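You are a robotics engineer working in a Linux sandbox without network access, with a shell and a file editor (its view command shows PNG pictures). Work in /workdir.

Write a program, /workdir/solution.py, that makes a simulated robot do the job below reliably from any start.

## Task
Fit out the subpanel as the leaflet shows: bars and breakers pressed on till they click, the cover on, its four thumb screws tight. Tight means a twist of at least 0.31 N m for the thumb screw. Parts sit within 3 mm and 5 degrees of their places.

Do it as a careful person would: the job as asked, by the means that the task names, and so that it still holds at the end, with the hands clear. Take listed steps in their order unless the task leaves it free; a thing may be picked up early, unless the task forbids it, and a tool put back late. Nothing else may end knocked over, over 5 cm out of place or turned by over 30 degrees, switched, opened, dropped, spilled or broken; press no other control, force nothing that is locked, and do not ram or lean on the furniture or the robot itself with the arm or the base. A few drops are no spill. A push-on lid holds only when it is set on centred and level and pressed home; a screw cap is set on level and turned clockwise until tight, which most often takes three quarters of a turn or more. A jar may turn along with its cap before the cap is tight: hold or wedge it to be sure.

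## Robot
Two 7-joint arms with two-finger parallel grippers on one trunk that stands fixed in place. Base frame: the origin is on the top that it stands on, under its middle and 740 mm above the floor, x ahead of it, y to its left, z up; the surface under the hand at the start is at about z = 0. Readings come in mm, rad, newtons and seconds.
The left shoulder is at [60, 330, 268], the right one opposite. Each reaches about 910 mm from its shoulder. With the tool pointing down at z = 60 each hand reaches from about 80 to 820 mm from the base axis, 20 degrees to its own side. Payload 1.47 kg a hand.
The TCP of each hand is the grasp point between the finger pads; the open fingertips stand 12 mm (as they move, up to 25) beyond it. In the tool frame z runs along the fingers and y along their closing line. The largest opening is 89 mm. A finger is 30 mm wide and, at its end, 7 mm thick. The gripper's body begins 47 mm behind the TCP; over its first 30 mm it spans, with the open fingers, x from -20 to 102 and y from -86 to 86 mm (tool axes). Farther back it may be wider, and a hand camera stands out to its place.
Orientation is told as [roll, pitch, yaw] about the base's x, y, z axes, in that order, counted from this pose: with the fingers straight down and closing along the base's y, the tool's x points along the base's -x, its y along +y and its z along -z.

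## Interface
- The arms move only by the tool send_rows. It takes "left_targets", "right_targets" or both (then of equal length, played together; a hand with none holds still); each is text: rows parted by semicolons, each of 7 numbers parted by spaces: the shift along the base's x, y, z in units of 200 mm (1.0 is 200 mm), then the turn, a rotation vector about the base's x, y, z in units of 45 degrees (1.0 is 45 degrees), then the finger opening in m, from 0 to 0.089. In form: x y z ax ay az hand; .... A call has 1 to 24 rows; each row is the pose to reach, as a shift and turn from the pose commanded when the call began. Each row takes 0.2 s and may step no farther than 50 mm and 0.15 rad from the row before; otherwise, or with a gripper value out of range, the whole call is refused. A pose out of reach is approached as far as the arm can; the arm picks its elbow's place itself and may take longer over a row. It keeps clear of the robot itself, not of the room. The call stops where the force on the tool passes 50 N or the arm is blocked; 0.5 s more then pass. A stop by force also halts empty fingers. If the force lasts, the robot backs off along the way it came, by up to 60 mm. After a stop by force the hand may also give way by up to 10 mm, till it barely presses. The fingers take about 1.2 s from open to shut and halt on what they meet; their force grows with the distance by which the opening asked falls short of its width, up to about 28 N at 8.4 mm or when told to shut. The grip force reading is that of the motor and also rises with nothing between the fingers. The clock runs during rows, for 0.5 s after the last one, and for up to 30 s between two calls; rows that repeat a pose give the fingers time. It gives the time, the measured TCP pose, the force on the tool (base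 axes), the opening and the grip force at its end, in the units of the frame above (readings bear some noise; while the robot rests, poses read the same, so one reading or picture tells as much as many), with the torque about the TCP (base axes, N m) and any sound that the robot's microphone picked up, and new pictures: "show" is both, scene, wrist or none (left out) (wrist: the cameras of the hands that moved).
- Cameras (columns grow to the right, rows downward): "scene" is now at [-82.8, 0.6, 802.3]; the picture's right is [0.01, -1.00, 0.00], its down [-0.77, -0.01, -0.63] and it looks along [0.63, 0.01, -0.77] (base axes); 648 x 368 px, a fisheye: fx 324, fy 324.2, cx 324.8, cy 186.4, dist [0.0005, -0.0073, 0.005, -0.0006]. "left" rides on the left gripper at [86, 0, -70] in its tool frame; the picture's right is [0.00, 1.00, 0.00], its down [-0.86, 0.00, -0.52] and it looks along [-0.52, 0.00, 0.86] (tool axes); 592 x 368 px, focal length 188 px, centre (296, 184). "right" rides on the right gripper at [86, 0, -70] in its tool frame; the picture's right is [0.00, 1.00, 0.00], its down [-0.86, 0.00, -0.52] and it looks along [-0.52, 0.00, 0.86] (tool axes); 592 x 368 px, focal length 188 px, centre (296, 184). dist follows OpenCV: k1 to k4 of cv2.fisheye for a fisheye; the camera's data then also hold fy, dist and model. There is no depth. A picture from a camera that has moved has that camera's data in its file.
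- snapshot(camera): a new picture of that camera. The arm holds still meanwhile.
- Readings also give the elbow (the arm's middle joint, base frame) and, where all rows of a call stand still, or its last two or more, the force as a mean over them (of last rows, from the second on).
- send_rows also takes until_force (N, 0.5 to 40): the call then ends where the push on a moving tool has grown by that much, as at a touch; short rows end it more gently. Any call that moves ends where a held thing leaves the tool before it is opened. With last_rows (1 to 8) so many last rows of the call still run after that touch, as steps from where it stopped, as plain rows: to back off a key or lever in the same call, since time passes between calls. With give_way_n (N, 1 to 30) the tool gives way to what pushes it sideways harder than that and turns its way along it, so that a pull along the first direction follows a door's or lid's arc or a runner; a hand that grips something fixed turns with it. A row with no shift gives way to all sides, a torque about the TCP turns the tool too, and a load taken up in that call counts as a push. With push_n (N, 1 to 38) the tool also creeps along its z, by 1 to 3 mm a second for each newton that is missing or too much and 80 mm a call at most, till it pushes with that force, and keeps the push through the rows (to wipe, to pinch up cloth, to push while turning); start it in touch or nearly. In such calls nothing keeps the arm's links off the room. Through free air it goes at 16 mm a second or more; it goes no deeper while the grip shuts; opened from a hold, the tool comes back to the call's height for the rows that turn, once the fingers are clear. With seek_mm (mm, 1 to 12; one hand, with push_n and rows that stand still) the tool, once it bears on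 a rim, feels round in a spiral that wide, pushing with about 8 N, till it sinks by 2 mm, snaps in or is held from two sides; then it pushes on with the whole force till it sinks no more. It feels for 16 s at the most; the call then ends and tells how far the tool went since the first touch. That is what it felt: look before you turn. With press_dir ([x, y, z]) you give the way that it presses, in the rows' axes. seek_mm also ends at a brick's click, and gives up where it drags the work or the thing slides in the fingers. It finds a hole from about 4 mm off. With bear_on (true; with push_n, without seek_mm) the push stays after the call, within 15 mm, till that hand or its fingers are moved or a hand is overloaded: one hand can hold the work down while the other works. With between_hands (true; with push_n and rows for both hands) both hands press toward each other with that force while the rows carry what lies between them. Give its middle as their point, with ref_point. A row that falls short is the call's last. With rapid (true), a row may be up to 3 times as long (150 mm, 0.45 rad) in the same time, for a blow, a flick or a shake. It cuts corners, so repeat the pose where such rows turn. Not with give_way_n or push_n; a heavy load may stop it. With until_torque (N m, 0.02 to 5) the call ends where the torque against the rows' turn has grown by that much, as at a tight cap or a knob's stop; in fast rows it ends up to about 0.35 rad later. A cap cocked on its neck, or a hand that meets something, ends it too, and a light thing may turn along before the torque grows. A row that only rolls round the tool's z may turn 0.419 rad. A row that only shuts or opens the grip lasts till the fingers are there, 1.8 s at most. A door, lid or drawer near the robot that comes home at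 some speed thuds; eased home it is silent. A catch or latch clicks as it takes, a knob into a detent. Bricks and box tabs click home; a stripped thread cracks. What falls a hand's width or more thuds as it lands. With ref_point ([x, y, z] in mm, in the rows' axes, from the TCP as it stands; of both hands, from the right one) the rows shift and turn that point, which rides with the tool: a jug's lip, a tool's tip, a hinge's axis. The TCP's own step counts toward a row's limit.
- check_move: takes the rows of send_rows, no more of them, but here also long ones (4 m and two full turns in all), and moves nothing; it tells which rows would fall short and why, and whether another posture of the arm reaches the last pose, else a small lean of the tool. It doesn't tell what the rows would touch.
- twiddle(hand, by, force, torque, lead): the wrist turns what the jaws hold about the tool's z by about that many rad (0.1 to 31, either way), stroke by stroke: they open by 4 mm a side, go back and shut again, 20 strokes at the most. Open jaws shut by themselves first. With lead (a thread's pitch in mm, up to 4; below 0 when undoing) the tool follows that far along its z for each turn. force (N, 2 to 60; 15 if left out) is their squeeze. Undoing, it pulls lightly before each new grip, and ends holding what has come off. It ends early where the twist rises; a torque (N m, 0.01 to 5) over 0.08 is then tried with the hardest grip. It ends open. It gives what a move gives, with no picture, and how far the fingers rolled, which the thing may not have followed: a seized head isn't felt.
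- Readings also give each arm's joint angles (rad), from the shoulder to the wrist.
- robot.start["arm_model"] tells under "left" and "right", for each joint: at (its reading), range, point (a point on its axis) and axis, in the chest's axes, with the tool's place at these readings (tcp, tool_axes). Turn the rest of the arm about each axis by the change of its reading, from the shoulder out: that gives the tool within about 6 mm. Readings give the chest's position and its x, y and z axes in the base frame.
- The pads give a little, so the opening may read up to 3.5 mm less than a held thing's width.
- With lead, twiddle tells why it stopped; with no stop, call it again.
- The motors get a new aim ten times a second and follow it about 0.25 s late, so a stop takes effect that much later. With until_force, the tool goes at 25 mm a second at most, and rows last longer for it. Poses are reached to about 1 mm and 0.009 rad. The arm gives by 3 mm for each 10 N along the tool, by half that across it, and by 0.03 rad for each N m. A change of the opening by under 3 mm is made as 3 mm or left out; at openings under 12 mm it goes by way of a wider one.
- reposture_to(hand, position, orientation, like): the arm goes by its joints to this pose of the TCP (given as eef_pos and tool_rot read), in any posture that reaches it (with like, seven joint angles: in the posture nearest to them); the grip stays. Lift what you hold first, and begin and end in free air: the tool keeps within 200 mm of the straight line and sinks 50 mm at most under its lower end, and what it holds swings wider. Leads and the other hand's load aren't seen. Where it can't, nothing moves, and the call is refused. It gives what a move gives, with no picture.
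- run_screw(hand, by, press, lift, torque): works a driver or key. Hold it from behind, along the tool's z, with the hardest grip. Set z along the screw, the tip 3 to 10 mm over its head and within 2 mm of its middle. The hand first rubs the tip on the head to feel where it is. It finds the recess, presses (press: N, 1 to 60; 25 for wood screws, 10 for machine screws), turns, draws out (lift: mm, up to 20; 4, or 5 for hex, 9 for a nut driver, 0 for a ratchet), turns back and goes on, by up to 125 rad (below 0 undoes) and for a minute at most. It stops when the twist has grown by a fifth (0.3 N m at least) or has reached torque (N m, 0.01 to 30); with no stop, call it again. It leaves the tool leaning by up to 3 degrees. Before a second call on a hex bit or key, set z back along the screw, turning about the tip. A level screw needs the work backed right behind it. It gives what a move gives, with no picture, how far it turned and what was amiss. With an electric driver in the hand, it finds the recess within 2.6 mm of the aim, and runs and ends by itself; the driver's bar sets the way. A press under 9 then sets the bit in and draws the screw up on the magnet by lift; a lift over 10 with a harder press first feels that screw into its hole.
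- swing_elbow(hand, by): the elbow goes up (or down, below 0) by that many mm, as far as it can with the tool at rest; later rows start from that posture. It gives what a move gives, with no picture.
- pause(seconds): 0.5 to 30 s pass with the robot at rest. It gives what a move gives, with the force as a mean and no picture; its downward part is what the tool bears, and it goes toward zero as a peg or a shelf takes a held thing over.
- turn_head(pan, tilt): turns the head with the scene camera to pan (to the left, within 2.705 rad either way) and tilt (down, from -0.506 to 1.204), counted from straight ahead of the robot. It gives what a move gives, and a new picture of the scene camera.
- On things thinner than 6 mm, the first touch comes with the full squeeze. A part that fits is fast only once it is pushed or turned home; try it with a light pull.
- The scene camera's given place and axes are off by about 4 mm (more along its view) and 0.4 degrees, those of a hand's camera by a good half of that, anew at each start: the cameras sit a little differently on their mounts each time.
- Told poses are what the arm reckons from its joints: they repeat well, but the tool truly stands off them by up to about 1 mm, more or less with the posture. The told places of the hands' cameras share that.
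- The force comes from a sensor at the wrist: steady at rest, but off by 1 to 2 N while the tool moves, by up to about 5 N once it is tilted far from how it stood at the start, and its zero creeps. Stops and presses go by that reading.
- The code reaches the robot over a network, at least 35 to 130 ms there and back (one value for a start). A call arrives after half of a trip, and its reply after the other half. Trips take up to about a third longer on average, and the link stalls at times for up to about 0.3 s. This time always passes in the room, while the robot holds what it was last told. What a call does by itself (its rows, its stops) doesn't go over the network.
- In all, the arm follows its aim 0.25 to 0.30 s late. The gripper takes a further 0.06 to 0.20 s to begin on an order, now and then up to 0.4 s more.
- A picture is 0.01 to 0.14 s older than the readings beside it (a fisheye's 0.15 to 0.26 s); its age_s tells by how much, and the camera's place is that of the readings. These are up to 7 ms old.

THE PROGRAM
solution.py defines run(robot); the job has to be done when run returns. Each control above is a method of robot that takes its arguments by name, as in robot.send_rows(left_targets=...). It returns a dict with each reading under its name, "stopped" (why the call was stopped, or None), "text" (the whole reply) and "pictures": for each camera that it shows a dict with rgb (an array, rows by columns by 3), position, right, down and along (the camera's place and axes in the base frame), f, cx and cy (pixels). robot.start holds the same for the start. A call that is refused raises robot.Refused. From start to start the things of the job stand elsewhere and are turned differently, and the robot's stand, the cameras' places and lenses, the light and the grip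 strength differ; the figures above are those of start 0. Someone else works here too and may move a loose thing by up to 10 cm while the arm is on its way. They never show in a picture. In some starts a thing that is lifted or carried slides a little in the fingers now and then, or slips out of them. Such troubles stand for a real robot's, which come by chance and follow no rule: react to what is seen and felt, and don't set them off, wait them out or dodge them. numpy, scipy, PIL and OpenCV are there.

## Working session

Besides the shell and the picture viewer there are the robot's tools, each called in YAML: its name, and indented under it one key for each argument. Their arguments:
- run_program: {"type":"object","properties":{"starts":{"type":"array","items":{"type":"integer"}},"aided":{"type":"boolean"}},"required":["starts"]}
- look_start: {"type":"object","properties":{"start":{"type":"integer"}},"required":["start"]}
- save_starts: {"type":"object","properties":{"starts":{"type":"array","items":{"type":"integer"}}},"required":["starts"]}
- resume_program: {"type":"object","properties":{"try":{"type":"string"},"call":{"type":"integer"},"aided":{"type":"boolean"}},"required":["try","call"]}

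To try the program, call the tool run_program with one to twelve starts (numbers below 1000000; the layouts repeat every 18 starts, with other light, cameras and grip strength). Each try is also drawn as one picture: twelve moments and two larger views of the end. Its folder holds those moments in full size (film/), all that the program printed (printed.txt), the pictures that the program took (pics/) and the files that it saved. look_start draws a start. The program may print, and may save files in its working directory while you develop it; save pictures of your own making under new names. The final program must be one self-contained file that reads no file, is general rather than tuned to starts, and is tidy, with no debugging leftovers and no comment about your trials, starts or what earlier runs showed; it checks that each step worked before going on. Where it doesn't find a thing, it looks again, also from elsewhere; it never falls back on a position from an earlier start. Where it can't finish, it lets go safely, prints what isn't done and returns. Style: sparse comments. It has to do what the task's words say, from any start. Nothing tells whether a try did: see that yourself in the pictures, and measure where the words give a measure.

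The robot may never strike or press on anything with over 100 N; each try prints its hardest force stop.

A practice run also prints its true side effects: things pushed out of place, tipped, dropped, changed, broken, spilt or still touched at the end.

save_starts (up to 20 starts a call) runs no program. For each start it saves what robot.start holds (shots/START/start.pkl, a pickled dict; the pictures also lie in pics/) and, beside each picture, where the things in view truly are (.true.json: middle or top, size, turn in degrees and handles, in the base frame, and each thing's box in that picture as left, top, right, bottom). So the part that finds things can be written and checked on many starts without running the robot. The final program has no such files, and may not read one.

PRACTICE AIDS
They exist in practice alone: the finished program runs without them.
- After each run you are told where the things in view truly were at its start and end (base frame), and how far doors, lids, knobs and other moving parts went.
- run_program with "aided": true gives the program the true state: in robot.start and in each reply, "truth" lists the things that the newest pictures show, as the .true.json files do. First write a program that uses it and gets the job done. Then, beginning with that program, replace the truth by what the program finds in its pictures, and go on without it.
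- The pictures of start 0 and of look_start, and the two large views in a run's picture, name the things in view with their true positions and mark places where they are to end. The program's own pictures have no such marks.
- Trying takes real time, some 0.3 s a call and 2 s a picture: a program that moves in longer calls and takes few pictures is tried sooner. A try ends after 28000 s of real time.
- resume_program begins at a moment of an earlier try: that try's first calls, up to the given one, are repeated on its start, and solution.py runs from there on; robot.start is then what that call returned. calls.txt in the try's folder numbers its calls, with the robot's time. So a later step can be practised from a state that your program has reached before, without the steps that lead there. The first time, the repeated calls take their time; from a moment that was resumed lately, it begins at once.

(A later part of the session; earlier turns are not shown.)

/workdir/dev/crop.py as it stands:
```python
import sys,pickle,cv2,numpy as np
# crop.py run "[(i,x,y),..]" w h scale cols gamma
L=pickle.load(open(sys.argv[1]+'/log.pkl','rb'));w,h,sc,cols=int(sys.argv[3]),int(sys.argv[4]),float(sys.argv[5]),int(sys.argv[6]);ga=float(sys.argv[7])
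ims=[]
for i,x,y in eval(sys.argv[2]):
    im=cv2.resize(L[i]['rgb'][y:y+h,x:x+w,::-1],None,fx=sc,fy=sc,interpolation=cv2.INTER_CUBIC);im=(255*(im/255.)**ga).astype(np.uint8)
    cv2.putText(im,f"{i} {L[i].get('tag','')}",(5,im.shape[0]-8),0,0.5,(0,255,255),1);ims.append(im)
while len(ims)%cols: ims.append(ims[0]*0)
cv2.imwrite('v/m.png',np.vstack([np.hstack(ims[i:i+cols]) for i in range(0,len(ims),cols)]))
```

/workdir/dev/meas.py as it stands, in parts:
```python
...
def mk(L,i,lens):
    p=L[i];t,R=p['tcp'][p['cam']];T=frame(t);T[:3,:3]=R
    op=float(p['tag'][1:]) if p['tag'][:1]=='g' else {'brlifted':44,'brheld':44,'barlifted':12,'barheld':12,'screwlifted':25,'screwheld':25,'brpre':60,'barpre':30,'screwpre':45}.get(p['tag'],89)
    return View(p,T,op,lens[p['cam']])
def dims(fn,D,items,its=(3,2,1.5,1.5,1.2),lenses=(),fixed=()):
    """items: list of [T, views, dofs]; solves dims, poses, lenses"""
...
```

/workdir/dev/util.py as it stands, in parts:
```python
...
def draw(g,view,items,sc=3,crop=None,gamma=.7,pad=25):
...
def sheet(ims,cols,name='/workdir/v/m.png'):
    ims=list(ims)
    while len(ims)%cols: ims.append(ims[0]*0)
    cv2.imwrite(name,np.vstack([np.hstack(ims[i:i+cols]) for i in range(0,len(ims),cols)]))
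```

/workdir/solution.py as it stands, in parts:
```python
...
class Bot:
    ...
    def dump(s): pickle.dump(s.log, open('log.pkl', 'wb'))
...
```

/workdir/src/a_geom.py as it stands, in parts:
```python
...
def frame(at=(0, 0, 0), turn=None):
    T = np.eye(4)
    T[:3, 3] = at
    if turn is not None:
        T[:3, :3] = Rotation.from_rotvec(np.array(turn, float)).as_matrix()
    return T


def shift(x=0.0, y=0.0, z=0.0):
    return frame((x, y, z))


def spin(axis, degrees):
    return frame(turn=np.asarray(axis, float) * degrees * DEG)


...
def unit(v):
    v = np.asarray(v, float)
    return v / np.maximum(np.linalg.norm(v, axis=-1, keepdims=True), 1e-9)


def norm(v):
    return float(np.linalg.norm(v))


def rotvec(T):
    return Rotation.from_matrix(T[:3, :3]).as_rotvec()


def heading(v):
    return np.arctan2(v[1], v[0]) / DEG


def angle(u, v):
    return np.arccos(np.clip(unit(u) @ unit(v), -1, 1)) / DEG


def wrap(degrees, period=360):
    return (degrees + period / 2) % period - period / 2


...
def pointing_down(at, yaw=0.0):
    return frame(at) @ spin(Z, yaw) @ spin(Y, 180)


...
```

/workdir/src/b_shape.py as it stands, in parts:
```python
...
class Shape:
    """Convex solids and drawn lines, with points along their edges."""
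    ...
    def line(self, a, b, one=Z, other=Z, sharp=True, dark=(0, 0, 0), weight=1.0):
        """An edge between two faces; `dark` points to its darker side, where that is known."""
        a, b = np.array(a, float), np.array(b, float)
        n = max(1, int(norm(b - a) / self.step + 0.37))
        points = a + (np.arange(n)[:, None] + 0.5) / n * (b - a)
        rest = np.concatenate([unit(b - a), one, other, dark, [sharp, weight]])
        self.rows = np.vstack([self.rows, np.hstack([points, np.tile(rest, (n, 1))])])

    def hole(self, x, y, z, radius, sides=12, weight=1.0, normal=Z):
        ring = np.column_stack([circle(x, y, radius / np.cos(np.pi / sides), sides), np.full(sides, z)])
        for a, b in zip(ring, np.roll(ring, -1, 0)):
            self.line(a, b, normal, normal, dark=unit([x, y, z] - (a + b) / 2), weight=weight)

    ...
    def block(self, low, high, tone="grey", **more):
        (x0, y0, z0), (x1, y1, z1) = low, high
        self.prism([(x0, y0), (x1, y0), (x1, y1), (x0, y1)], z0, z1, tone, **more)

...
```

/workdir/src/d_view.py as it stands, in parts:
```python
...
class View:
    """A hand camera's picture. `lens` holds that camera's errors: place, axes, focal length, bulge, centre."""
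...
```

View /workdir/v/m.png

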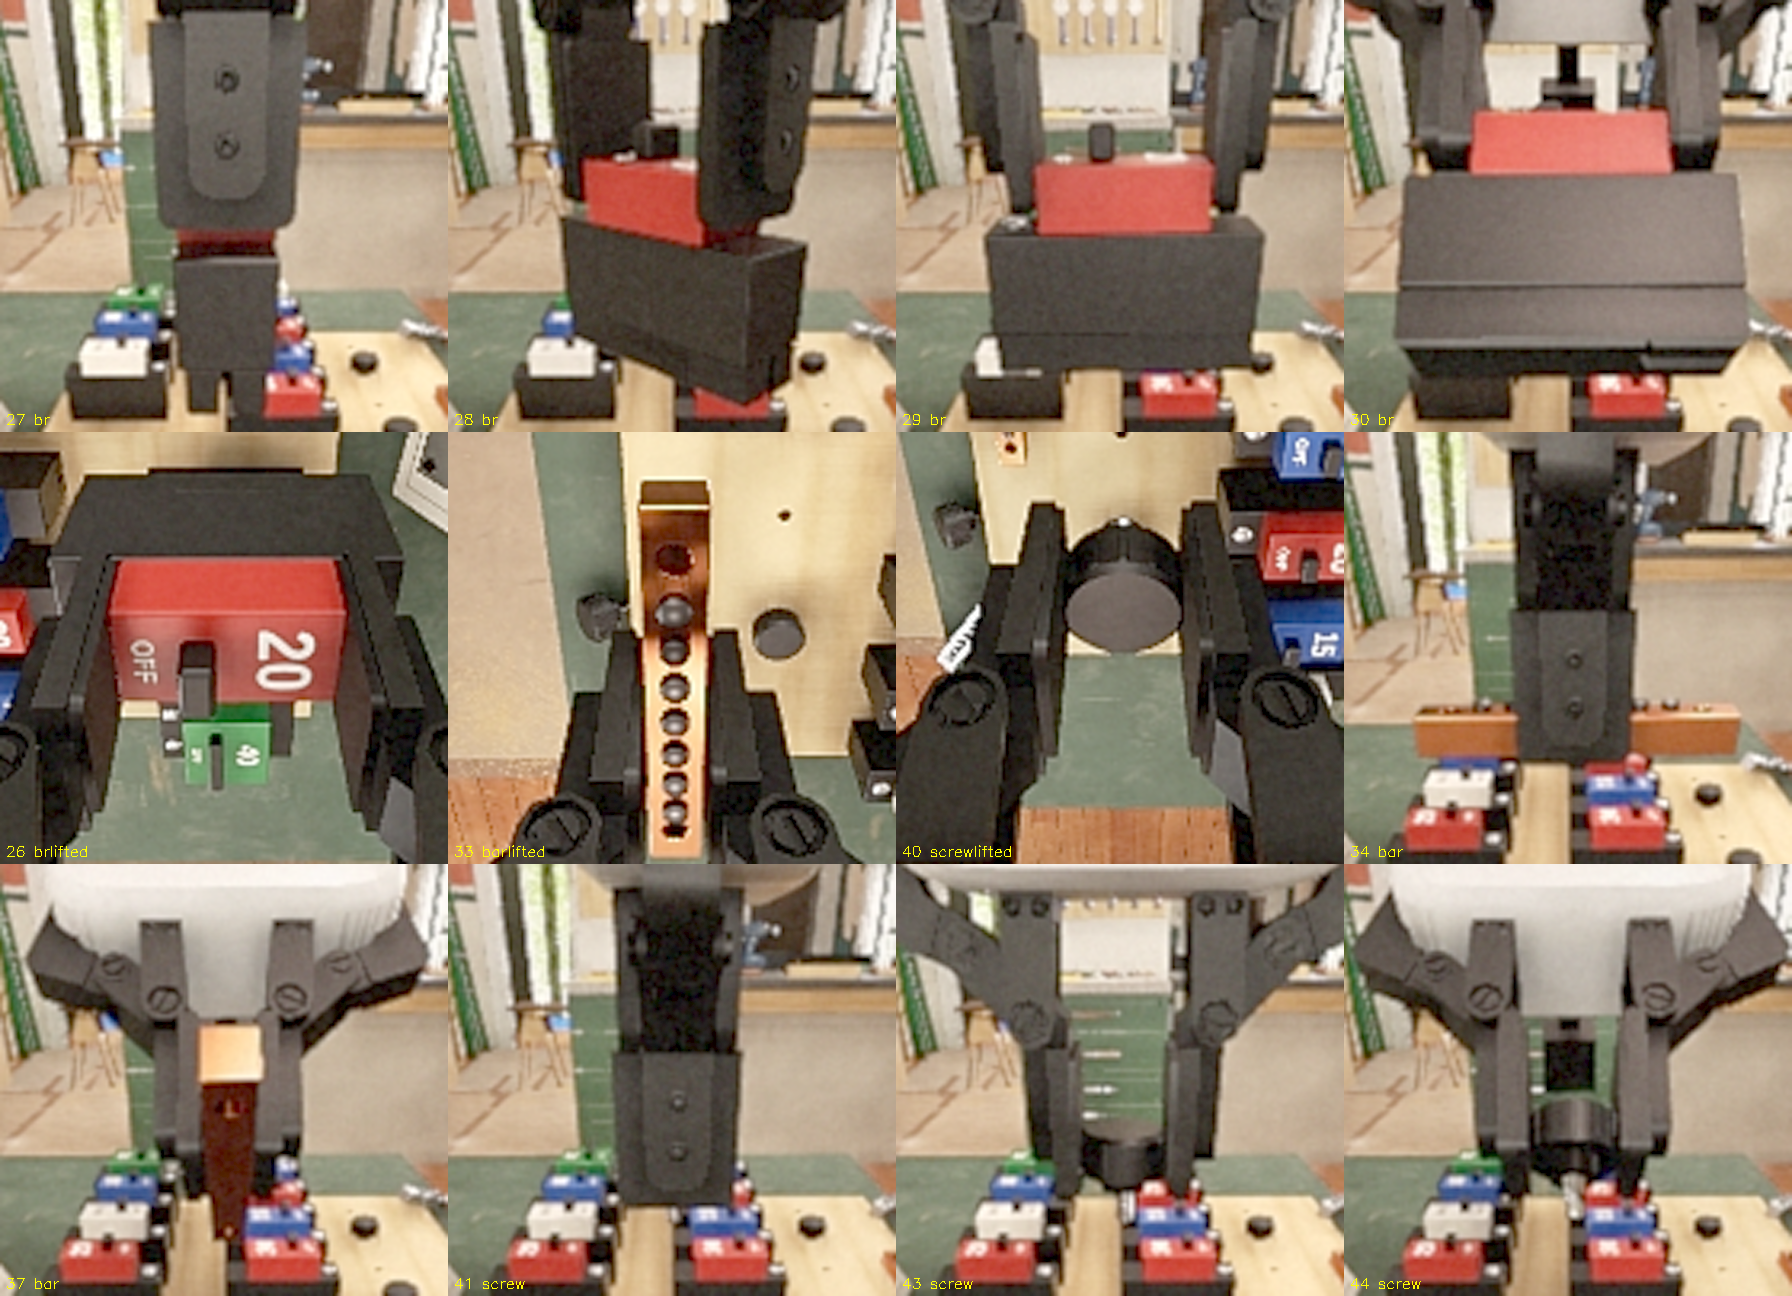

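```bash
cd /workdir; time python3 dev/m1.py
```

```text
{'hx': 82.92, 'hy': 147.9, 'top': 55.4, 'hr': 2.73, 'px': 68.98, 'py': 133.73, 'ox': 99.59, 'oy': 164.49, 'ix': 97.09, 'iy': 164.49, 'rim': 55.45, 'gx': 73.64, 'g1': 8.99, 'g2': 81.14, 'sr': 6.71, 'sz': 28.71, 'fl': 3.01, 'bx0': -39.86, 'bx1': 40.16, 'by': 130.76, 'bz': 11.89, 'wz': 21.66, 'wt': 0.24, 'pr': 1.97, 'pz': 35.0} med 0.39385692675751016
[ 497.61 -119.83    0.  ] [ 0.    0.   -0.06]
[-0.04 -0.55 -4.72] [-0.25 -0.29  0.18] [ 0.4  -0.06] [-0.05 -0.12]
[-0.86 -0.32  3.6 ] [-0.04  0.01 -0.  ] [ 0.35 -0.14] [ 0.33 -0.05]
real	0m6.561s
user	0m6.674s
sys	0m0.564s
```

View /workdir/v/m.png

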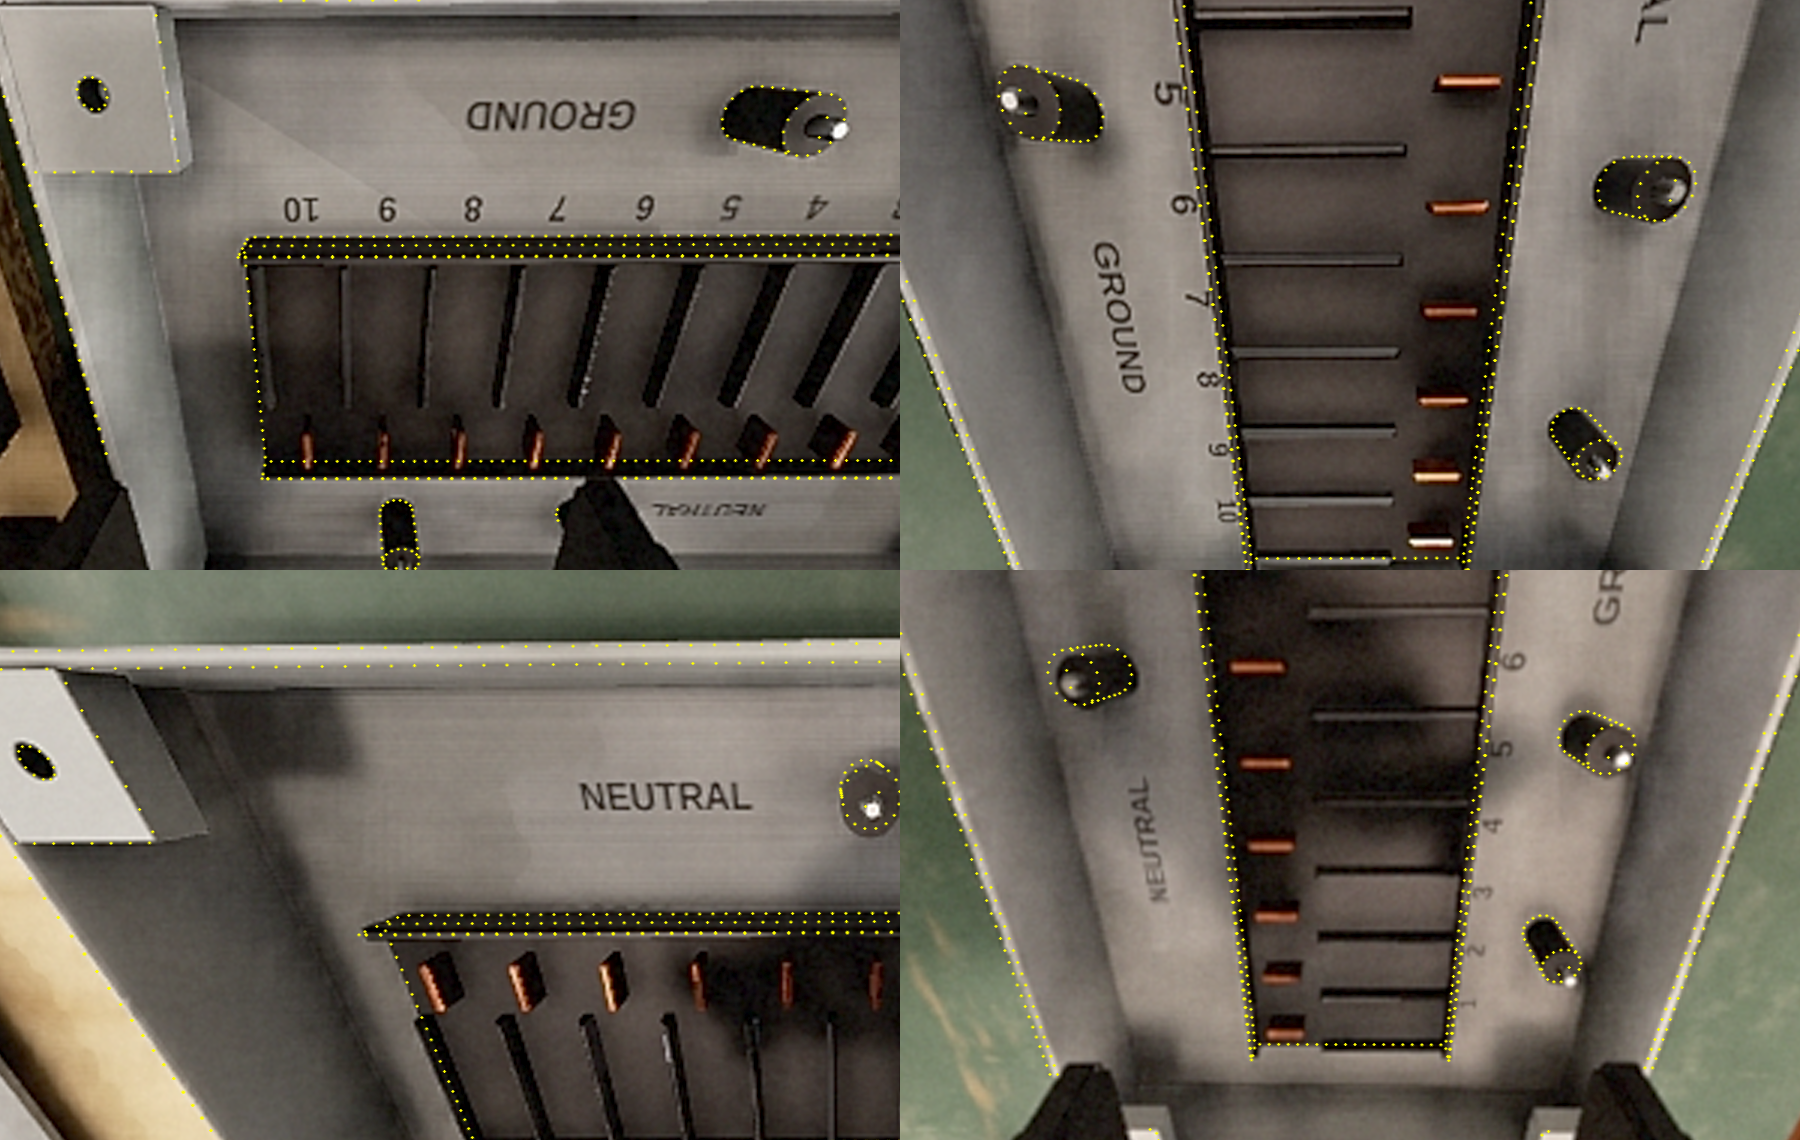

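```bash
cd /workdir; cat > dev/m2.py <<'E'
from meas import *
import inspect
L4=pickle.load(open('runs/004_start0/log.pkl','rb'));L5=pickle.load(open('runs/005_start0/log.pkl','rb'))
lens,T=pickle.load(open('dev/lens0.pkl','rb'))
dflt=lambda f:{k:v.default for k,v in inspect.signature(f).parameters.items()}
VL=[mk(L5,i,lens) for i in range(9,18)]+[mk(L4,i,lens) for i in (9,10,11,12,13,20,21,25,26,28)]
VR=[mk(L5,i,lens) for i in range(9)]
def box(hx=83,hy=148,top=55.4,hr=2.8,px=69,py=134,ox=99.6,oy=164.5,rim=55.4,gx=74,nx=72,g1=9,g2=81,n1=9,n2=81,sr=6.7,sz=28.7,nz=28.7,fl=3,bx0=-40,bx1=40,by=130.7,bz=11.9,wz=21.7,pr=2,pz=35,
        s0=-32,s1=-18,sw=.8,stz=24,pitch=25.5,r0=-14,rw=1,rz=20):
    s=Shape(4);ix,iy=97,162
    for a,b in itertools.product((1,-1),(1,-1)):
        s.hole(a*hx,b*hy,top,hr)
        lo,hi=np.sort([[a*px,b*py,fl],[a*ix,b*iy,top]],0);s.block(lo,hi,edges='')
        s.line((a*px,b*py,top),(a*px,b*iy,top));s.line((a*px,b*py,top),(a*ix,b*py,top))
    for a in(1,-1):
        s.block(*np.sort([[a*ix,-oy+3,0],[a*ox,oy-3,rim]],0),edges='');s.block(*np.sort([[-ox+3,a*iy,0],[ox-3,a*oy,rim]],0),edges='')
        s.line((a*ox,-160,rim),(a*ox,160,rim),a*X,Z,sharp=False);s.line((-95,a*oy,rim),(95,a*oy,rim),a*Y,Z,sharp=False)
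    for x,y,z in((gx,-g1,sz),(gx,-g2,sz),(-nx,n1,nz),(-nx,n2,nz)): s.rod(x,y,sr,fl,z);s.rod(x,y,pr,z,pz,edges='side',sides=8)
    s.block((bx0,-by,fl),(bx1,by,bz),edges='')
    s.line((bx0,-by,bz),(bx1,-by,bz),-Y,Z,sharp=False);s.line((bx0,by,bz),(bx1,by,bz),Y,Z,sharp=False)
    s.line((bx0,-by,fl),(bx1,-by,fl),-Y,-Z);s.line((bx0,by,fl),(bx1,by,fl),Y,-Z)
    for x,a in((bx0,-1),(bx1,1)):
        s.block((min(x,x-2*a),-by,bz),(max(x,x-2*a),by,wz),edges='')
        s.line((x,-by,wz),(x,by,wz),a*X,Z,sharp=False);s.line((x,-by,fl),(x,by,fl),a*X,-Z)
    for i in range(10):
        y=(i-4.5)*pitch;s.block((s0,y-sw,bz),(s1,y+sw,stz),edges='top')
    for i in range(11):
        y=(i-5)*pitch;s.block((r0,y-rw,bz),(38,y+rw,rz),edges='top')
    return s
D=dflt(box)
it=[[T,[v],'xy'] for v in VL+VR]
dims(box,D,it,its=(3,2,2,1.5,1.5),fixed=['top'])
E
python3 dev/m2.py | cut -c1-900 | awk 'NR==1{print} NR>1{printf "%s %s | ",$2,$3}'; cat > dev/m3.py <<'E'
from meas import *
import inspect
L4=pickle.load(open('runs/004_start0/log.pkl','rb'));L5=pickle.load(open('runs/005_start0/log.pkl','rb'))
lens,T=pickle.load(open('dev/lens0.pkl','rb'))
dflt=lambda f:{k:v.default for k,v in inspect.signature(f).parameters.items()}
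V=lambda *a:[mk(L4,i,lens) for i in a];W=lambda *a:[mk(L5,i,lens) for i in a]
def br(L=37,w=12.5,fL=36,fw=10.5,fz=10,bz=37,k0=-22,k1=22,kw=12.3,kz=56,t0=2.5,t1=8.5,tw=5.5,tz=65):
    s=Shape(3);s.block((-fL,-fw,0),(fL,fw,fz),edges='side foot');s.block((-L,-w,fz),(L,w,bz));s.block((k0,-kw,bz),(k1,kw,kz));s.block((t0,-tw,kz),(t1,tw,tz));return s
def held(i,rel):
    t,R=L5[i]['tcp']['left'];A=frame(t);A[:3,:3]=R;return A@rel
D=dflt(br);vs=V(14,15,18,19,23,24,21,22)
it=[[shift(x,y,18),vs,'xyc'] for x,y in((401.5,100),(401,226),(516.5,101),(516.3,155),(516,209))]
rel=inv(pointing_down((402.2,99.8,81.6),90))@shift(401.5,100,18)
for i in(27,28,29,30,26):
    v=W(i)[0];T0,m=fit(br(),held(i,rel),[v],'xyz',(6,4,3,2));it.append([T0,[v],'xyz'])
dims(br,D,it);ims=[draw(globals(),it[k][1][j],[(br(**D),it[k][0])],3,(130,130)) for k,j in((1,2),(2,7),(7,0),(5,0))]
def db(L=37,w=25,fL=36,fw=23,fz=10,bz=37,k0=-22,k1=22,kw=25,kz=56,t0=2.5,t1=8.5,tw=19,tz=65): return br(L,w,fL,fw,fz,bz,k0,k1,kw,kz,t0,t1,tw,tz)
D=dflt(db);it=[[shift(401,296,18),V(14,15,18,19,23,24),'xyc']];dims(db,D,it);ims.append(draw(globals(),it[0][1][1],[(db(**D),it[0][0])],3,(130,130)))
def bar(L=46,w=6,h=12,hy=36,hr=2.6,dp=8.7,dr=2.8,dz=13):
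    s=Shape(2.5);s.block((-w,-L,0),(w,L,h))
    for a in(1,-1):s.hole(0,a*hy,h,hr)
    for i in range(-3,4):s.hole(0,i*dp,dz,dr,8)
    return s
D=dflt(bar);it=[[shift(653.3,145,18),V(16,21,22,27,28,29,30),'xyc']];dims(bar,D,it);ims.append(draw(globals(),it[0][1][5],[(bar(**D),it[0][0])],3,(130,130)))
def sc(r=12.4,k0=17,k1=28.5,nr=5,n0=11,sr=2.4):
    s=Shape(2.5);s.rod(0,0,r,k0,k1,sides=24);s.rod(0,0,nr,n0,k0,edges='side foot');s.rod(0,0,sr,0,n0,sides=8,edges='side foot');return s
D=dflt(sc);it=[[shift(668,63,0),V(9,16,21,22,27,28,29),'xy'],[shift(601.5,119,7),V(9,12,16,21,22,27,28,29),'xyz'],[shift(601,239,7),V(16,17,21,22,29,30),'xyz']]
for i in(43,44):
    v=W(i)[0];T0,m=fit(sc(),held(i,inv(pointing_down((602,118,43.1),90))@shift(601.5,118,7)),[v],'xyz',(4,3,2));it.append([T0,[v],'xyz'])
dims(sc,D,it);ims+=[draw(globals(),it[k][1][j],[(sc(**D),it[k][0])],6,(65,65)) for k,j in((0,0),(1,4),(4,0),(3,0))]
def cov(L=165,w=100,t=2,wl=128.5,w0=-23,w1=23,hx=83,hy=148,hr=3.3,gx=62,gl=45,gz=33,gr=5):
    s=Shape(6);s.block((-w,-L,0),(w,L,t),edges='top')
    q=[(w0,-wl,t),(w1,-wl,t),(w1,wl,t),(w0,wl,t)]
    for i in range(4):s.line(q[i],q[i-1])
    for a,b in itertools.product((1,-1),(1,-1)):s.hole(a*hx,b*hy,t,hr);s.rod(a*gx,b*gl,gr,t,gz-10,edges='side')
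    for a in(1,-1):s.rod(0,0,gr,-gl+10,gl-10,place=shift(a*gx,0,gz)@spin(X,90),edges='side',sides=24)
    return s
D=dflt(cov);vs=V(31,32,33,34);T0,m=fit(cov(),shift(501,-486,18)@spin(Z,84),vs,'xyc',(6,4,3));it=[[T0,vs,'xyc']];dims(cov,D,it,its=(6,5,4,3,2,1.5,1.5));ims+=[draw(globals(),vs[j],[(cov(**D),it[0][0])],3,(130,130,x,y)) for j,x,y in((1,250,150),(3,350,250))]
def brd(L=160,w=135,h=18,hx=88,h0=-90,hp=60,hr=2.6):
    s=Shape(8);s.block((-L,-w,0),(L,w,h),edges='top')
    for i in(1,3):s.hole(hx,h0+hp*i,h,hr)
    return s
D=dflt(brd);vs=V(14,15,16,17,18,19,21,22,23,24,27,28,29,30);it=[[shift(513,209,0),vs,'xyc']];dims(brd,D,it,its=(14,10,8,6,4,3,2,1.5))
sheet(ims,4)
E
python3 dev/m3.py
```

```text
{'hx': 82.97, 'hy': 147.9, 'top': 55.4, 'hr': 2.71, 'px': 68.93, 'py': 133.68, 'ox': 99.66, 'oy': 164.5, 'rim': 55.4, 'gx': 73.84, 'nx': 71.82, 'g1': 9.24, 'g2': 81.04, 'n1': 8.69, 'n2': 80.51, 'sr': 6.72, 'sz': 29.45, 'nz': 29.72, 'fl': 4.39, 'bx0': -40.71, 'bx1': 40.63, 'by': 130.71, 'bz': 12.37, 'wz': 20.1, 'pr': 2.29, 'pz': 35.0, 's0': -32.14, 's1': -18.16, 'sw': 1.35, 'stz': 24.79, 'pitch': 25.39, 'r0': -11.71, 'rw': 0.01, 'rz': 19.75} med 0.2649081050680322
497.7 -119.79 | 497.45 -119.75 | 497.48 -119.41 | 497.52 -119.46 | 497.7 -119.58 | 497.64 -119.22 | 497.42 -120.01 | 497.69 -119.7 | 496.99 -119.94 | 497.62 -120.09 | 497.77 -119.76 | 497.49 -119.51 | 497.47 -119.54 | 497.75 -119.77 | 497.44 -119.16 | 497.78 -119.77 | 497.25 -119.66 | 497.55 -119.77 | 497.54 -119.74 | 499.79 -119.97 | 499.07 -119.88 | 498.6 -120.15 | 497.89 -120.42 | 498.08 -119.86 | 497.61 -119.54 | 497.62 -119.16 | 497.51 -118.88 | 497.87 -119.41 | {'L': 36.57, 'w': 12.11, 'fL': 36.52, 'fw': 10.16, 'fz': 7.29, 'bz': 39.58, 'k0': -21.78, 'k1': 21.74, 'kw': 12.25, 'kz': 55.5, 't0': 2.32, 't1': 8.83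, 'tw': 5.58, 'tz': 64.47} med 0.3040364377141975
[401.25 100.37  18.  ] [ 0.    0.   -0.01]
[401.   226.56  18.  ] [0.   0.   0.19]
[516.23 100.57  18.  ] [0.   0.   0.01]
[516.15 154.65  18.  ] [0.   0.   0.25]
[516.05 208.69  18.  ] [0.   0.   0.05]
[478.9  -66.72 160.53] [ 0.22 -0.23 89.79]
[478.48 -67.31 160.04] [  0.2   -0.08 135.07]
[479.66 -68.25 160.86] [ -0.36  -0.27 179.93]
[ 479.06 -111.5   185.86] [  -0.1   -68.75 -166.3 ]
[400.81 100.92 134.3 ] [-0.    0.11  0.01]
{'L': 36.4, 'w': 24.69, 'fL': 36.35, 'fw': 22.1, 'fz': 6.51, 'bz': 40.1, 'k0': -21.54, 'k1': 21.85, 'kw': 24.81, 'kz': 55.63, 't0': 2.37, 't1': 8.33, 'tw': 18.68, 'tz': 64.46} med 0.2448779491988191
[400.84 296.29  18.  ] [ 0.    0.   -0.13]
{'L': 45.71, 'w': 5.89, 'h': 11.34, 'hy': 35.93, 'hr': 2.69, 'dp': 8.99, 'dr': 2.98, 'dz': 11.89} med 0.3270444840869001
[653.13 145.08  18.  ] [0.   0.   0.08]
{'r': 12.58, 'k0': 15.66, 'k1': 26.38, 'nr': 5.89, 'n0': 9.54, 'sr': 2.51} med 0.2696212272107532
[667.82  62.85   0.  ] [0. 0. 0.]
[601.18 118.93   7.02] [0. 0. 0.]
[600.93 238.96   7.09] [0. 0. 0.]
[479.63 -72.25 164.34] [ -0.    -0.18 179.93]
[480.13 -98.09 173.96] [   0.23  -68.96 -166.11]
{'L': 165.75, 'w': 99.94, 't': 4.43, 'wl': 127.87, 'w0': -23.3, 'w1': 22.88, 'hx': 82.83, 'hy': 148.46, 'hr': 3.07, 'gx': 61.47, 'gl': 45.56, 'gz': 35.03, 'gr': 3.97} med 0.22078066014960895
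[ 502.79 -487.11   18.  ] [ 0.    0.   83.69]
{'L': 162.92, 'w': 128.15, 'h': 17.53, 'hx': 90.02, 'h0': -90.02, 'hp': 59.97, 'hr': 2.83} med 0.20888036016236622
[511.08 208.87   0.  ] [0.   0.   0.09]
```

View /workdir/v/m.png

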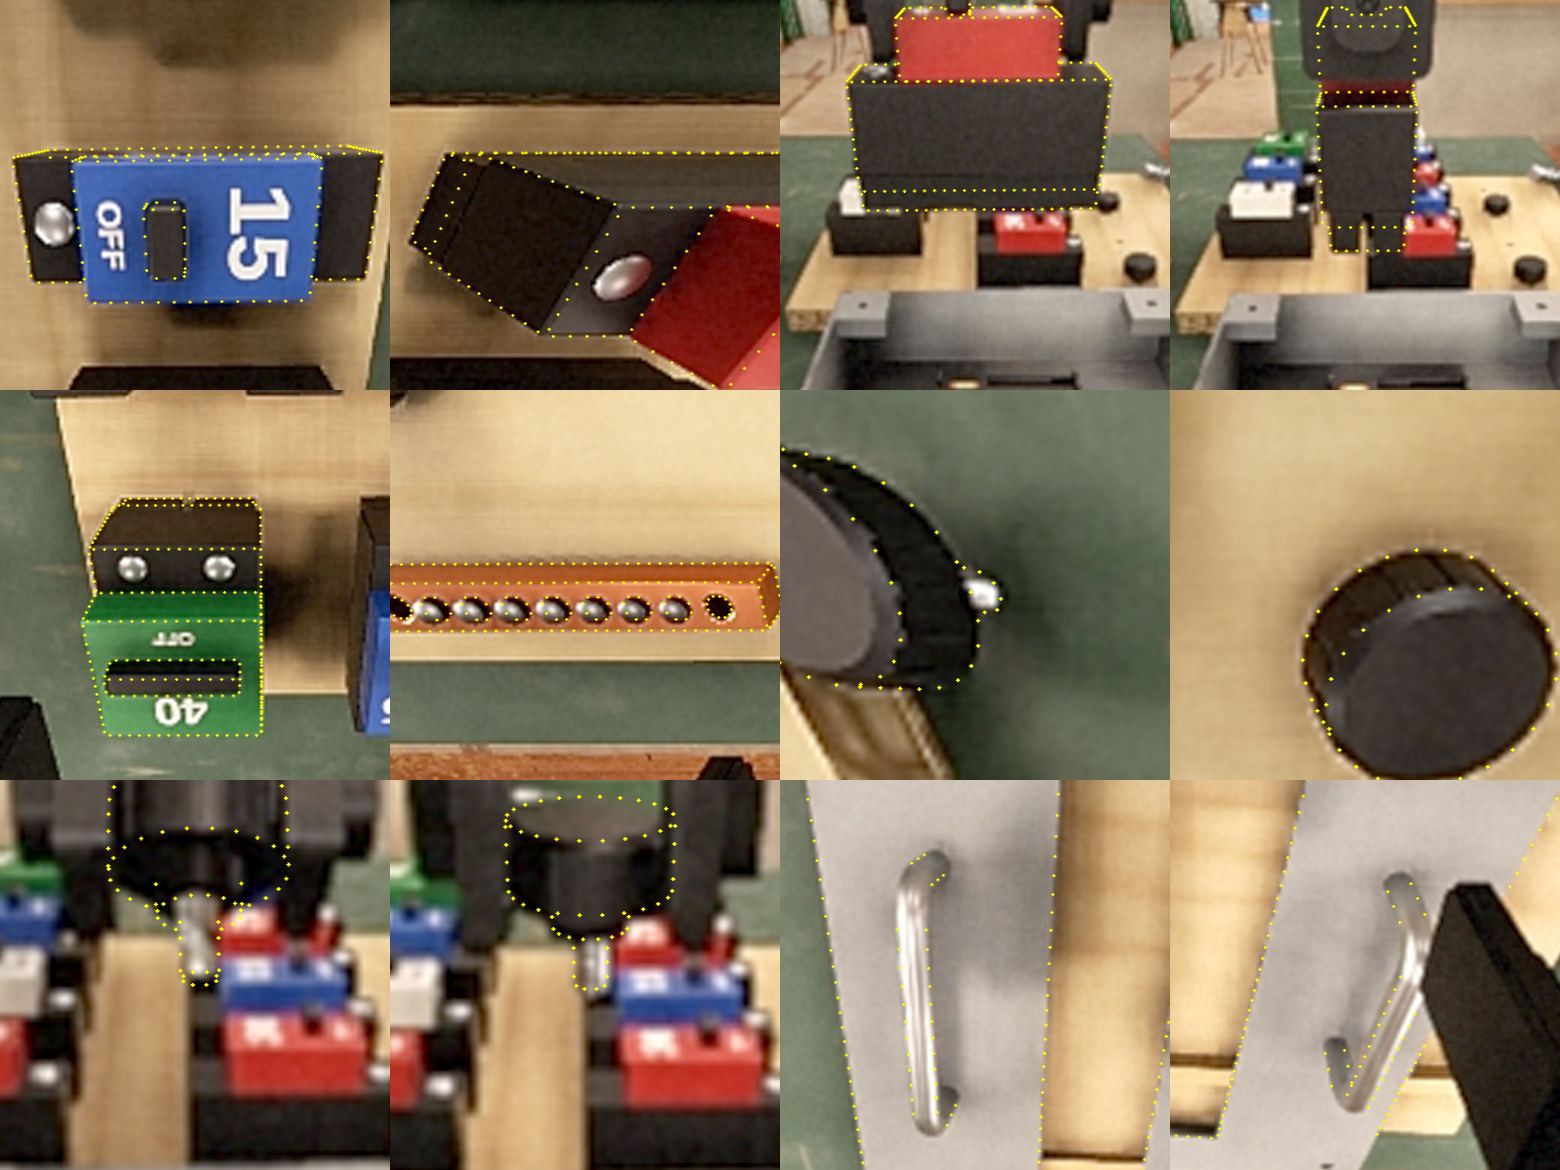

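```bash
cd /workdir
cat > src/c_models.py <<'E'

# ---------------------------------------------------------------- the kit

BOARD_TOP = 18.0
BOARD_HALF = np.array([163.0, 128.0])
BOARD_HOLES = [(90.0, y) for y in (-90.0, -30.0, 30.0, 90.0)]
BOX_TOP = 55.4
BOX_HALF = np.array([100.0, 165.0])
SCREW_HOLES = [(83.0, -148.0), (-83.0, -148.0), (83.0, 148.0), (-83.0, 148.0)]
SLOT_PITCH = 25.4
SLOT_FLOOR = 12.4
BAR_SEAT = 29.6
BAR_PLACES = {"silver": (-72.0, 45.0), "copper": (74.0, -45.0)}
BREAKER_TOP = 55.6
COVER_THICK = 2.5
HANDLE = np.array([61.5, 45.5, 35.0])

# The leaflet's steps 3 to 5: colour and slot number (the double breaker spans slots 1 and 2).
BREAKER_STEPS = [("white", 7), ("white", 4), ("green", 1.5),
                 ("red", 3), ("red", 5), ("red", 9),
                 ("blue", 6), ("blue", 8), ("blue", 10)]


def dark_outline(shape, first):
    """Marks the edges from row `first` on as the outline of something dark."""
    rows = shape.rows[first:]
    rows[:, 12:15] = -unit(rows[:, 6:9] + rows[:, 9:12])
    rows[:, 15] = 0


def box_shape(rim):
    s = Shape(4)
    for x, y in SCREW_HOLES:
        s.hole(x, y, BOX_TOP, 2.75, weight=2)
        a, b = np.sign([x, y])
        s.block(*np.sort([(69 * a, 134 * b, 4), (97 * a, 162 * b, BOX_TOP)], 0), edges="")
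        if rim:
            s.line((69 * a, 134 * b, BOX_TOP), (69 * a, 160 * b, BOX_TOP))
            s.line((69 * a, 134 * b, BOX_TOP), (95 * a, 134 * b, BOX_TOP))
    for a in (1, -1):
        s.block(*np.sort([(97 * a, -162, 0), (99.7 * a, 162, BOX_TOP)], 0), edges="")
        s.block(*np.sort([(-97, 162 * a, 0), (97, 164.6 * a, BOX_TOP)], 0), edges="")
        if rim:
            s.line((99.7 * a, -160, BOX_TOP), (99.7 * a, 160, BOX_TOP), a * X, Z, sharp=False, weight=0.3)
            s.line((-95, 164.6 * a, BOX_TOP), (95, 164.6 * a, BOX_TOP), a * Y, Z, sharp=False, weight=0.3)
    first = len(s.rows)
    for (x, y), end in itertools.product(BAR_PLACES.values(), (-36, 36)):
        s.rod(x, y + end, 6.7, 4.4, BAR_SEAT, "black")
    s.block((-40.7, -130.7, 4.4), (40.7, 130.7, SLOT_FLOOR), "black", edges="foot", weight=0.5)
    for a in (1, -1):
        s.block(*np.sort([(38.5 * a, -130.7, SLOT_FLOOR), (40.7 * a, 130.7, 20)], 0), "black", edges="")
        s.line((40.7 * a, -130, 20), (40.7 * a, 130, 20), a * X, Z, weight=0.5)
        s.line((-38, 130.7 * a, SLOT_FLOOR), (38, 130.7 * a, SLOT_FLOOR), a * Y, Z, weight=0.5)
    dark_outline(s, first)
    return s


def breaker_shape(colour):
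    wide = 12.6 if colour == "green" else 0.0
    s = Shape(2.5)
    s.block((-36.5, -10.2 - wide, 0), (36.5, 10.2 + wide, 11), "black", edges="side foot")
    s.block((-36.6, -12.2 - wide, 11), (36.6, 12.2 + wide, 39.8), "black", edges="top side foot")
    dark_outline(s, 0)
    s.block((-21.8, -12.2 - wide, 39.8), (21.8, 12.2 + wide, BREAKER_TOP), colour, weight=1.5)
    first = len(s.rows)
    s.block((2.4, -5.6 - wide, BREAKER_TOP), (8.6, 5.6 + wide, 64.5), "black", weight=1.5)
    dark_outline(s, first)
    return s


def bar_shape(metal):
    s = Shape(2.5)
    s.block((-5.9, -45.8, 0), (5.9, 45.8, 11.6), metal)
    for y in (-36, 36):
        s.hole(0, y, 11.6, 2.7, 8)
        s.hole(0, y, 0, 2.7, 8, normal=-Z)
    for y in np.arange(-27, 28, 9):
        first = len(s.rows)
        s.hole(0, y, 12.1, 2.95, 8, weight=0.5)
        s.rows[first:, 12:15] = 0
    return s


def screw_shape():
    s = Shape(2.5)
    s.rod(0, 0, 12.55, 15.7, 26.8, "black", sides=24)
    s.rod(0, 0, 11.0, 26.8, 28.2, "black", sides=24, edges="top")
    s.rod(0, 0, 5.8, 11, 15.7, "black", edges="side foot")
    dark_outline(s, 0)
    s.rod(0, 0, 2.5, 0, 11, "silver", sides=10, edges="side foot")
    return s


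def cover_shape():
    s = Shape(6)
    for low, high in (((-100, -165), (-23, 165)), ((23, -165), (100, 165)), ((-23, -165), (23, -128)), ((-23, 128), (23, 165))):
        s.block((*low, 0), (*high, COVER_THICK), edges="")
    for x, y in ((100, 165), (23, 128)):
        ring = [(x, y, COVER_THICK), (-x, y, COVER_THICK), (-x, -y, COVER_THICK), (x, -y, COVER_THICK)]
        for i in range(4):
            s.line(ring[i - 1], ring[i])
    first = len(s.rows)
    for x, y in SCREW_HOLES:
        s.hole(x, y, COVER_THICK, 3.1)
    s.rows[first:, 12:15] = 0
    for a in (1, -1):
        s.rod(0, 0, 4, -HANDLE[1], HANDLE[1], place=shift(a * HANDLE[0], 0, HANDLE[2]) @ spin(X, 90), edges="", sides=8)
        for b in (1, -1):
            s.rod(a * HANDLE[0], b * HANDLE[1], 4, COVER_THICK, HANDLE[2], edges="", sides=8)
    return s


def board_shape():
    s = Shape(8)
    s.block((*-BOARD_HALF, 0), (*BOARD_HALF, BOARD_TOP - 0.3), "wood", edges="top")
    for x, y in BOARD_HOLES:
        s.hole(x, y, BOARD_TOP - 0.3, 2.8, 8)
    return s


BOX_MARKS, BOX, COVER, BOARD = box_shape(False), box_shape(True), cover_shape(), board_shape()
SHAPES = {colour: breaker_shape(colour) for colour in ("white", "green", "red", "blue")}
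SHAPES |= {metal: bar_shape(metal) for metal in BAR_PLACES} | {"screw": screw_shape()}

E
cat > src/f_hand.py <<'E'

# ---------------------------------------------------------------- hands

class Trouble(Exception):
    """A step did not go as planned."""


class Hand:
    def __init__(self, robot, name, shared):
        self.robot, self.name, self.shared = robot, name, shared
        self.side = 1 if name == "left" else -1
        self.shoulder = np.array([60.0, 330.0 * self.side, 268.0])
        self.lens = np.zeros(len(LENS_DOUBT))
        self.asked = 89.0
        self.heard = ""

    def call(self, control, **arguments):
        try:
            reply = getattr(self.robot, control)(**arguments)
        except self.robot.Refused as why:
            raise Trouble(f"{control} was refused: {why}")
        self.shared.update(reply)
        self.heard += "".join(line for line in reply["text"].splitlines() if line.startswith("sound"))
        return reply

    @property
    def pose(self):
        turn = Rotation.from_euler("xyz", self.shared[self.name + "_tool_rot"]).as_rotvec()
        return frame(self.shared[self.name + "_eef_pos"], turn) @ spin(Y, 180)

    @property
    def at(self):
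        return self.pose[:3, 3]

    @property
    def opening(self):
        return self.shared[self.name + "_opening"]

    @property
    def force(self):
        return np.array(self.shared[self.name + "_ft_force"], float)

    @property
    def torque(self):
        return np.array(self.shared[self.name + "_torque"], float)

    def rows(self, steps, opening=None, **options):
        """Sends (shift, rotation vector) pairs; tells why the call was stopped, if it was."""
        self.asked = self.asked if opening is None else float(np.clip(opening, 0, 89))
        text = ";".join(" ".join(f"{v:.6f}" for v in (*np.array(d) / 200, *np.array(w) / (45 * DEG), self.asked / 1000))
                        for d, w in steps)
        return self.call("send_rows", **{self.name + "_targets": text}, **options)["stopped"]

    def lean_and_yaw(self, T):
        """The tool's lean from straight down, and its yaw, counted the way the wrist can turn."""
        axis = np.cross(-Z, T[:3, 2])
        lean = unit(axis) * angle(-Z, T[:3, 2]) * DEG
        yaw = heading(-(frame(turn=-lean) @ T)[:3, 0])
        middle = heading(T[:3, 3] - self.shoulder) + 170 * self.side
        return lean, middle + wrap(yaw - middle)

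    def strain(self, T):
        """Above 1 where the arm or the wrist would be near its limit."""
        wrist = T[:3, 3] - 247 * T[:3, 2] - self.shoulder
        _, yaw = self.lean_and_yaw(T)
        turned = abs(yaw - heading(T[:3, 3] - self.shoulder) - 170 * self.side)
        return max(np.hypot(norm(wrist[:2]) - 76 * abs(T[2, 2]), wrist[2]) / 625, turned / 162)

    def move(self, T, opening=None, step=40.0, turn=0.14, **options):
        start = self.pose
        (lean0, yaw0), (lean1, yaw1) = self.lean_and_yaw(start), self.lean_and_yaw(T)
        way = T[:3, 3] - start[:3, 3]
        swing = np.hypot((yaw1 - yaw0) * DEG, 1.3 * norm(lean1 - lean0))
        n = int(max(1, np.ceil(norm(way) / step), np.ceil(swing / turn)))
        path = [frame(start[:3, 3] + s * way, lean0 + s * (lean1 - lean0)) @ pointing_down((0, 0, 0), yaw0 + s * (yaw1 - yaw0))
                for s in np.arange(n + 1) / n]
        for first in range(0, n, 20):
            base = path[first]
            stopped = self.rows([(P[:3, 3] - base[:3, 3], rotvec(P @ inv(base))) for P in path[first + 1:first + 21]],
                                opening, **options)
            if stopped:
                return stopped
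        return None

    def go(self, T, opening=None, within=None, **options):
        """A move through free air; `within` (mm) asks for corrections till the hand is that near."""
        for _ in range(4):
            stopped = self.move(T, opening, **options)
            if stopped:
                raise Trouble(f"the {self.name} hand was stopped: {stopped}")
            if norm(self.at - T[:3, 3]) < (within or 4) and norm(rotvec(self.pose @ inv(T))) < (0.006 if within else 0.04):
                return
        if norm(self.at - T[:3, 3]) > 4 or norm(rotvec(self.pose @ inv(T))) > 0.04:
            raise Trouble(f"the {self.name} hand does not get to {np.round(T[:3, 3])}")

    def slide(self, way, step=25.0, opening=None, **options):
        """A straight shift from the commanded pose."""
        n = int(np.clip(np.ceil(norm(way) / step), 1, 24))
        return self.rows([(np.array(way, float) * (i + 1) / n, (0, 0, 0)) for i in range(n)], opening, **options)

    def grip(self, opening):
        self.rows([((0, 0, 0), (0, 0, 0))], opening)

    def rest(self, seconds=0.5):
        self.call("pause", seconds=seconds)

    def look(self):
        picture = self.call("snapshot", camera=self.name)["pictures"][self.name]
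        return View(picture, self.pose, self.opening, self.lens)

E
cat > dev/dbg.py <<'E'

import pickle as _pk
_LOG = []
_TAG = ['']
_look = Hand.look
def _look2(self):
    picture = self.call("snapshot", camera=self.name)["pictures"][self.name]
    v = View(picture, self.pose, self.opening, self.lens)
    v.n = len(_LOG)
    _LOG.append(dict(picture, tool=self.pose, opening=self.opening, cam=self.name, lens=self.lens.copy(), tag=_TAG[0], truth=self.shared.get('truth'), clock=self.shared['clock']))
    return v
Hand.look = _look2
def _dump(): _pk.dump(_LOG, open('log.pkl', 'wb'))
np.set_printoptions(precision=2, suppress=True, linewidth=200)
def say(h, tag=''):
    extra = [l for l in h.shared['text'].splitlines() if not l.startswith(('clock', 'left_', 'right_', 'chest', 'head', 'truth', 'pictures'))]
    print('%.0f' % h.shared['clock'], tag, h.name[0], h.at, rotvec(h.pose @ spin(Y, 180) @ spin(Z, -h.lean_and_yaw(h.pose)[1]))[:2] / DEG, 'yaw %.1f' % h.lean_and_yaw(h.pose)[1], 'F', h.force, 'T', h.torque, 'op', h.opening, [e[:110] for e in extra])
E
cat > dev/t1.py <<'E'

def run(robot):
    try: run2(robot)
    finally: _dump()
def run2(robot):
    sh = dict(robot.start); L, R = Hand(robot, 'left', sh), Hand(robot, 'right', sh)
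    L.lens[:] = [-0.04,-0.55,-4.72,-0.25*DEG,-0.29*DEG,0.18*DEG,.004,-.0006,0,0]
    box = shift(497.6, -119.7, 0)
    R.go(pointing_down((450, -480, 300), -40))
    L.go(pointing_down((450, 200, 300), 90))
    T = pointing_down((480, 0, 150), 90)
    for d in ((0,0,0),(.5,0,0),(1,0,0),(1,.5,0),(1,-1,0),(0,0,-10),(0,0,-30),(0,0,0)):
        for i in range(3):
            L.move(shift(*d) @ T); print(d, L.at - T[:3, 3] - d, rotvec(L.pose @ inv(T)) / DEG)
    def carry(T0, kind, rel, g0, target, yaw):
        G = T0 @ rel
        L.go(shift(0, 0, 150 - G[2, 3]) @ G, g0); L.go(shift(0, 0, 45) @ G); v = L.look()
        T1, m = fit(SHAPES[kind], T0, [v], 'xyc'); print(kind, 'fit', T1[:3, 3], m)
        G = T1 @ rel
        L.go(G, within=0.4, step=15); say(L, 'at grasp'); L.grip(0); say(L, 'shut')
        rel2 = inv(T1) @ L.pose
        L.slide((0, 0, 175 - L.at[2])); say(L, 'lifted'); v = L.look()
        T2, m = fit(SHAPES[kind], L.pose @ inv(rel2), [v], 'xyzabc', hold=.5); print('in hand', (inv(T2) @ L.pose)[:3, 3], rel2[:3, 3], rotvec(inv(T2) @ L.pose @ inv(rel2)) / DEG, m)
        G = target @ rel2
        L.go(shift(0, 0, 175 - G[2, 3]) @ G)
        return G
    def probe(tag, n, d):
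        for i in range(n):
            s = L.slide((0, 0, -d)); say(L, tag)
            if s or L.force[2] > 40 or 'click' in L.shared['text']: break
    # bar on the neutral pins
    G = carry(shift(653.1, 145, 18), 'copper', pointing_down((0, 0, 26.5), 90), 30, box @ shift(-72, 45, BAR_SEAT), 90)
    L.go(shift(0, 0, 20) @ G, within=.3); v = L.look(); print('box', fit(BOX, box, [v], 'xy', (2, 1.5, 1.5))[0][:3, 3])
    L.go(shift(0, 0, 9) @ G, within=.3); print('seat z', G[:3, 3])
    L.slide((0, 0, -14), step=1, until_force=4); say(L, 'touch'); probe('bar', 10, 2)
    L.look(); L.grip(26); say(L, 'open'); L.slide((0, 0, 80)); L.look()
    for kind, p, slot in (('white', (401.1, 163.4), 7), ('red', (401.3, 100.4), 5), ('blue', (401, 226.5), 6)):
        G = carry(shift(*p, 18), kind, pointing_down((0, 0, BREAKER_TOP - 7 + 23.9), 90), 58, box @ shift(0, (slot - 5.5) * 25.4, SLOT_FLOOR), 90)
        L.go(shift(0, 0, 62) @ G, within=.3); v = L.look(); print('box', fit(BOX, box, [v], 'xy', (2, 1.5, 1.5))[0][:3, 3]); print('seat z', G[:3, 3])
        for i in range(3):
            s = L.slide((0, 0, -22), step=2, until_force=4); say(L, 'down')
            if s: break
        probe(kind, 10, 2)
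        L.look(); L.grip(56); say(L, 'open'); L.slide((0, 0, 80)); v = L.look()
        print('placed', fit(SHAPES[kind], box @ shift(0, (slot - 5.5) * 25.4, SLOT_FLOOR), [v], 'xyz')[0][:3, 3])
E
cat > dev/build.sh <<'E'
#!/bin/bash
# build.sh [extra dev files]
cd /workdir; cat src/*.py "$@" > solution.py; python3 -m py_compile solution.py
E
chmod +x dev/build.sh; dev/build.sh dev/dbg.py dev/t1.py
```

```text
(no output)
```

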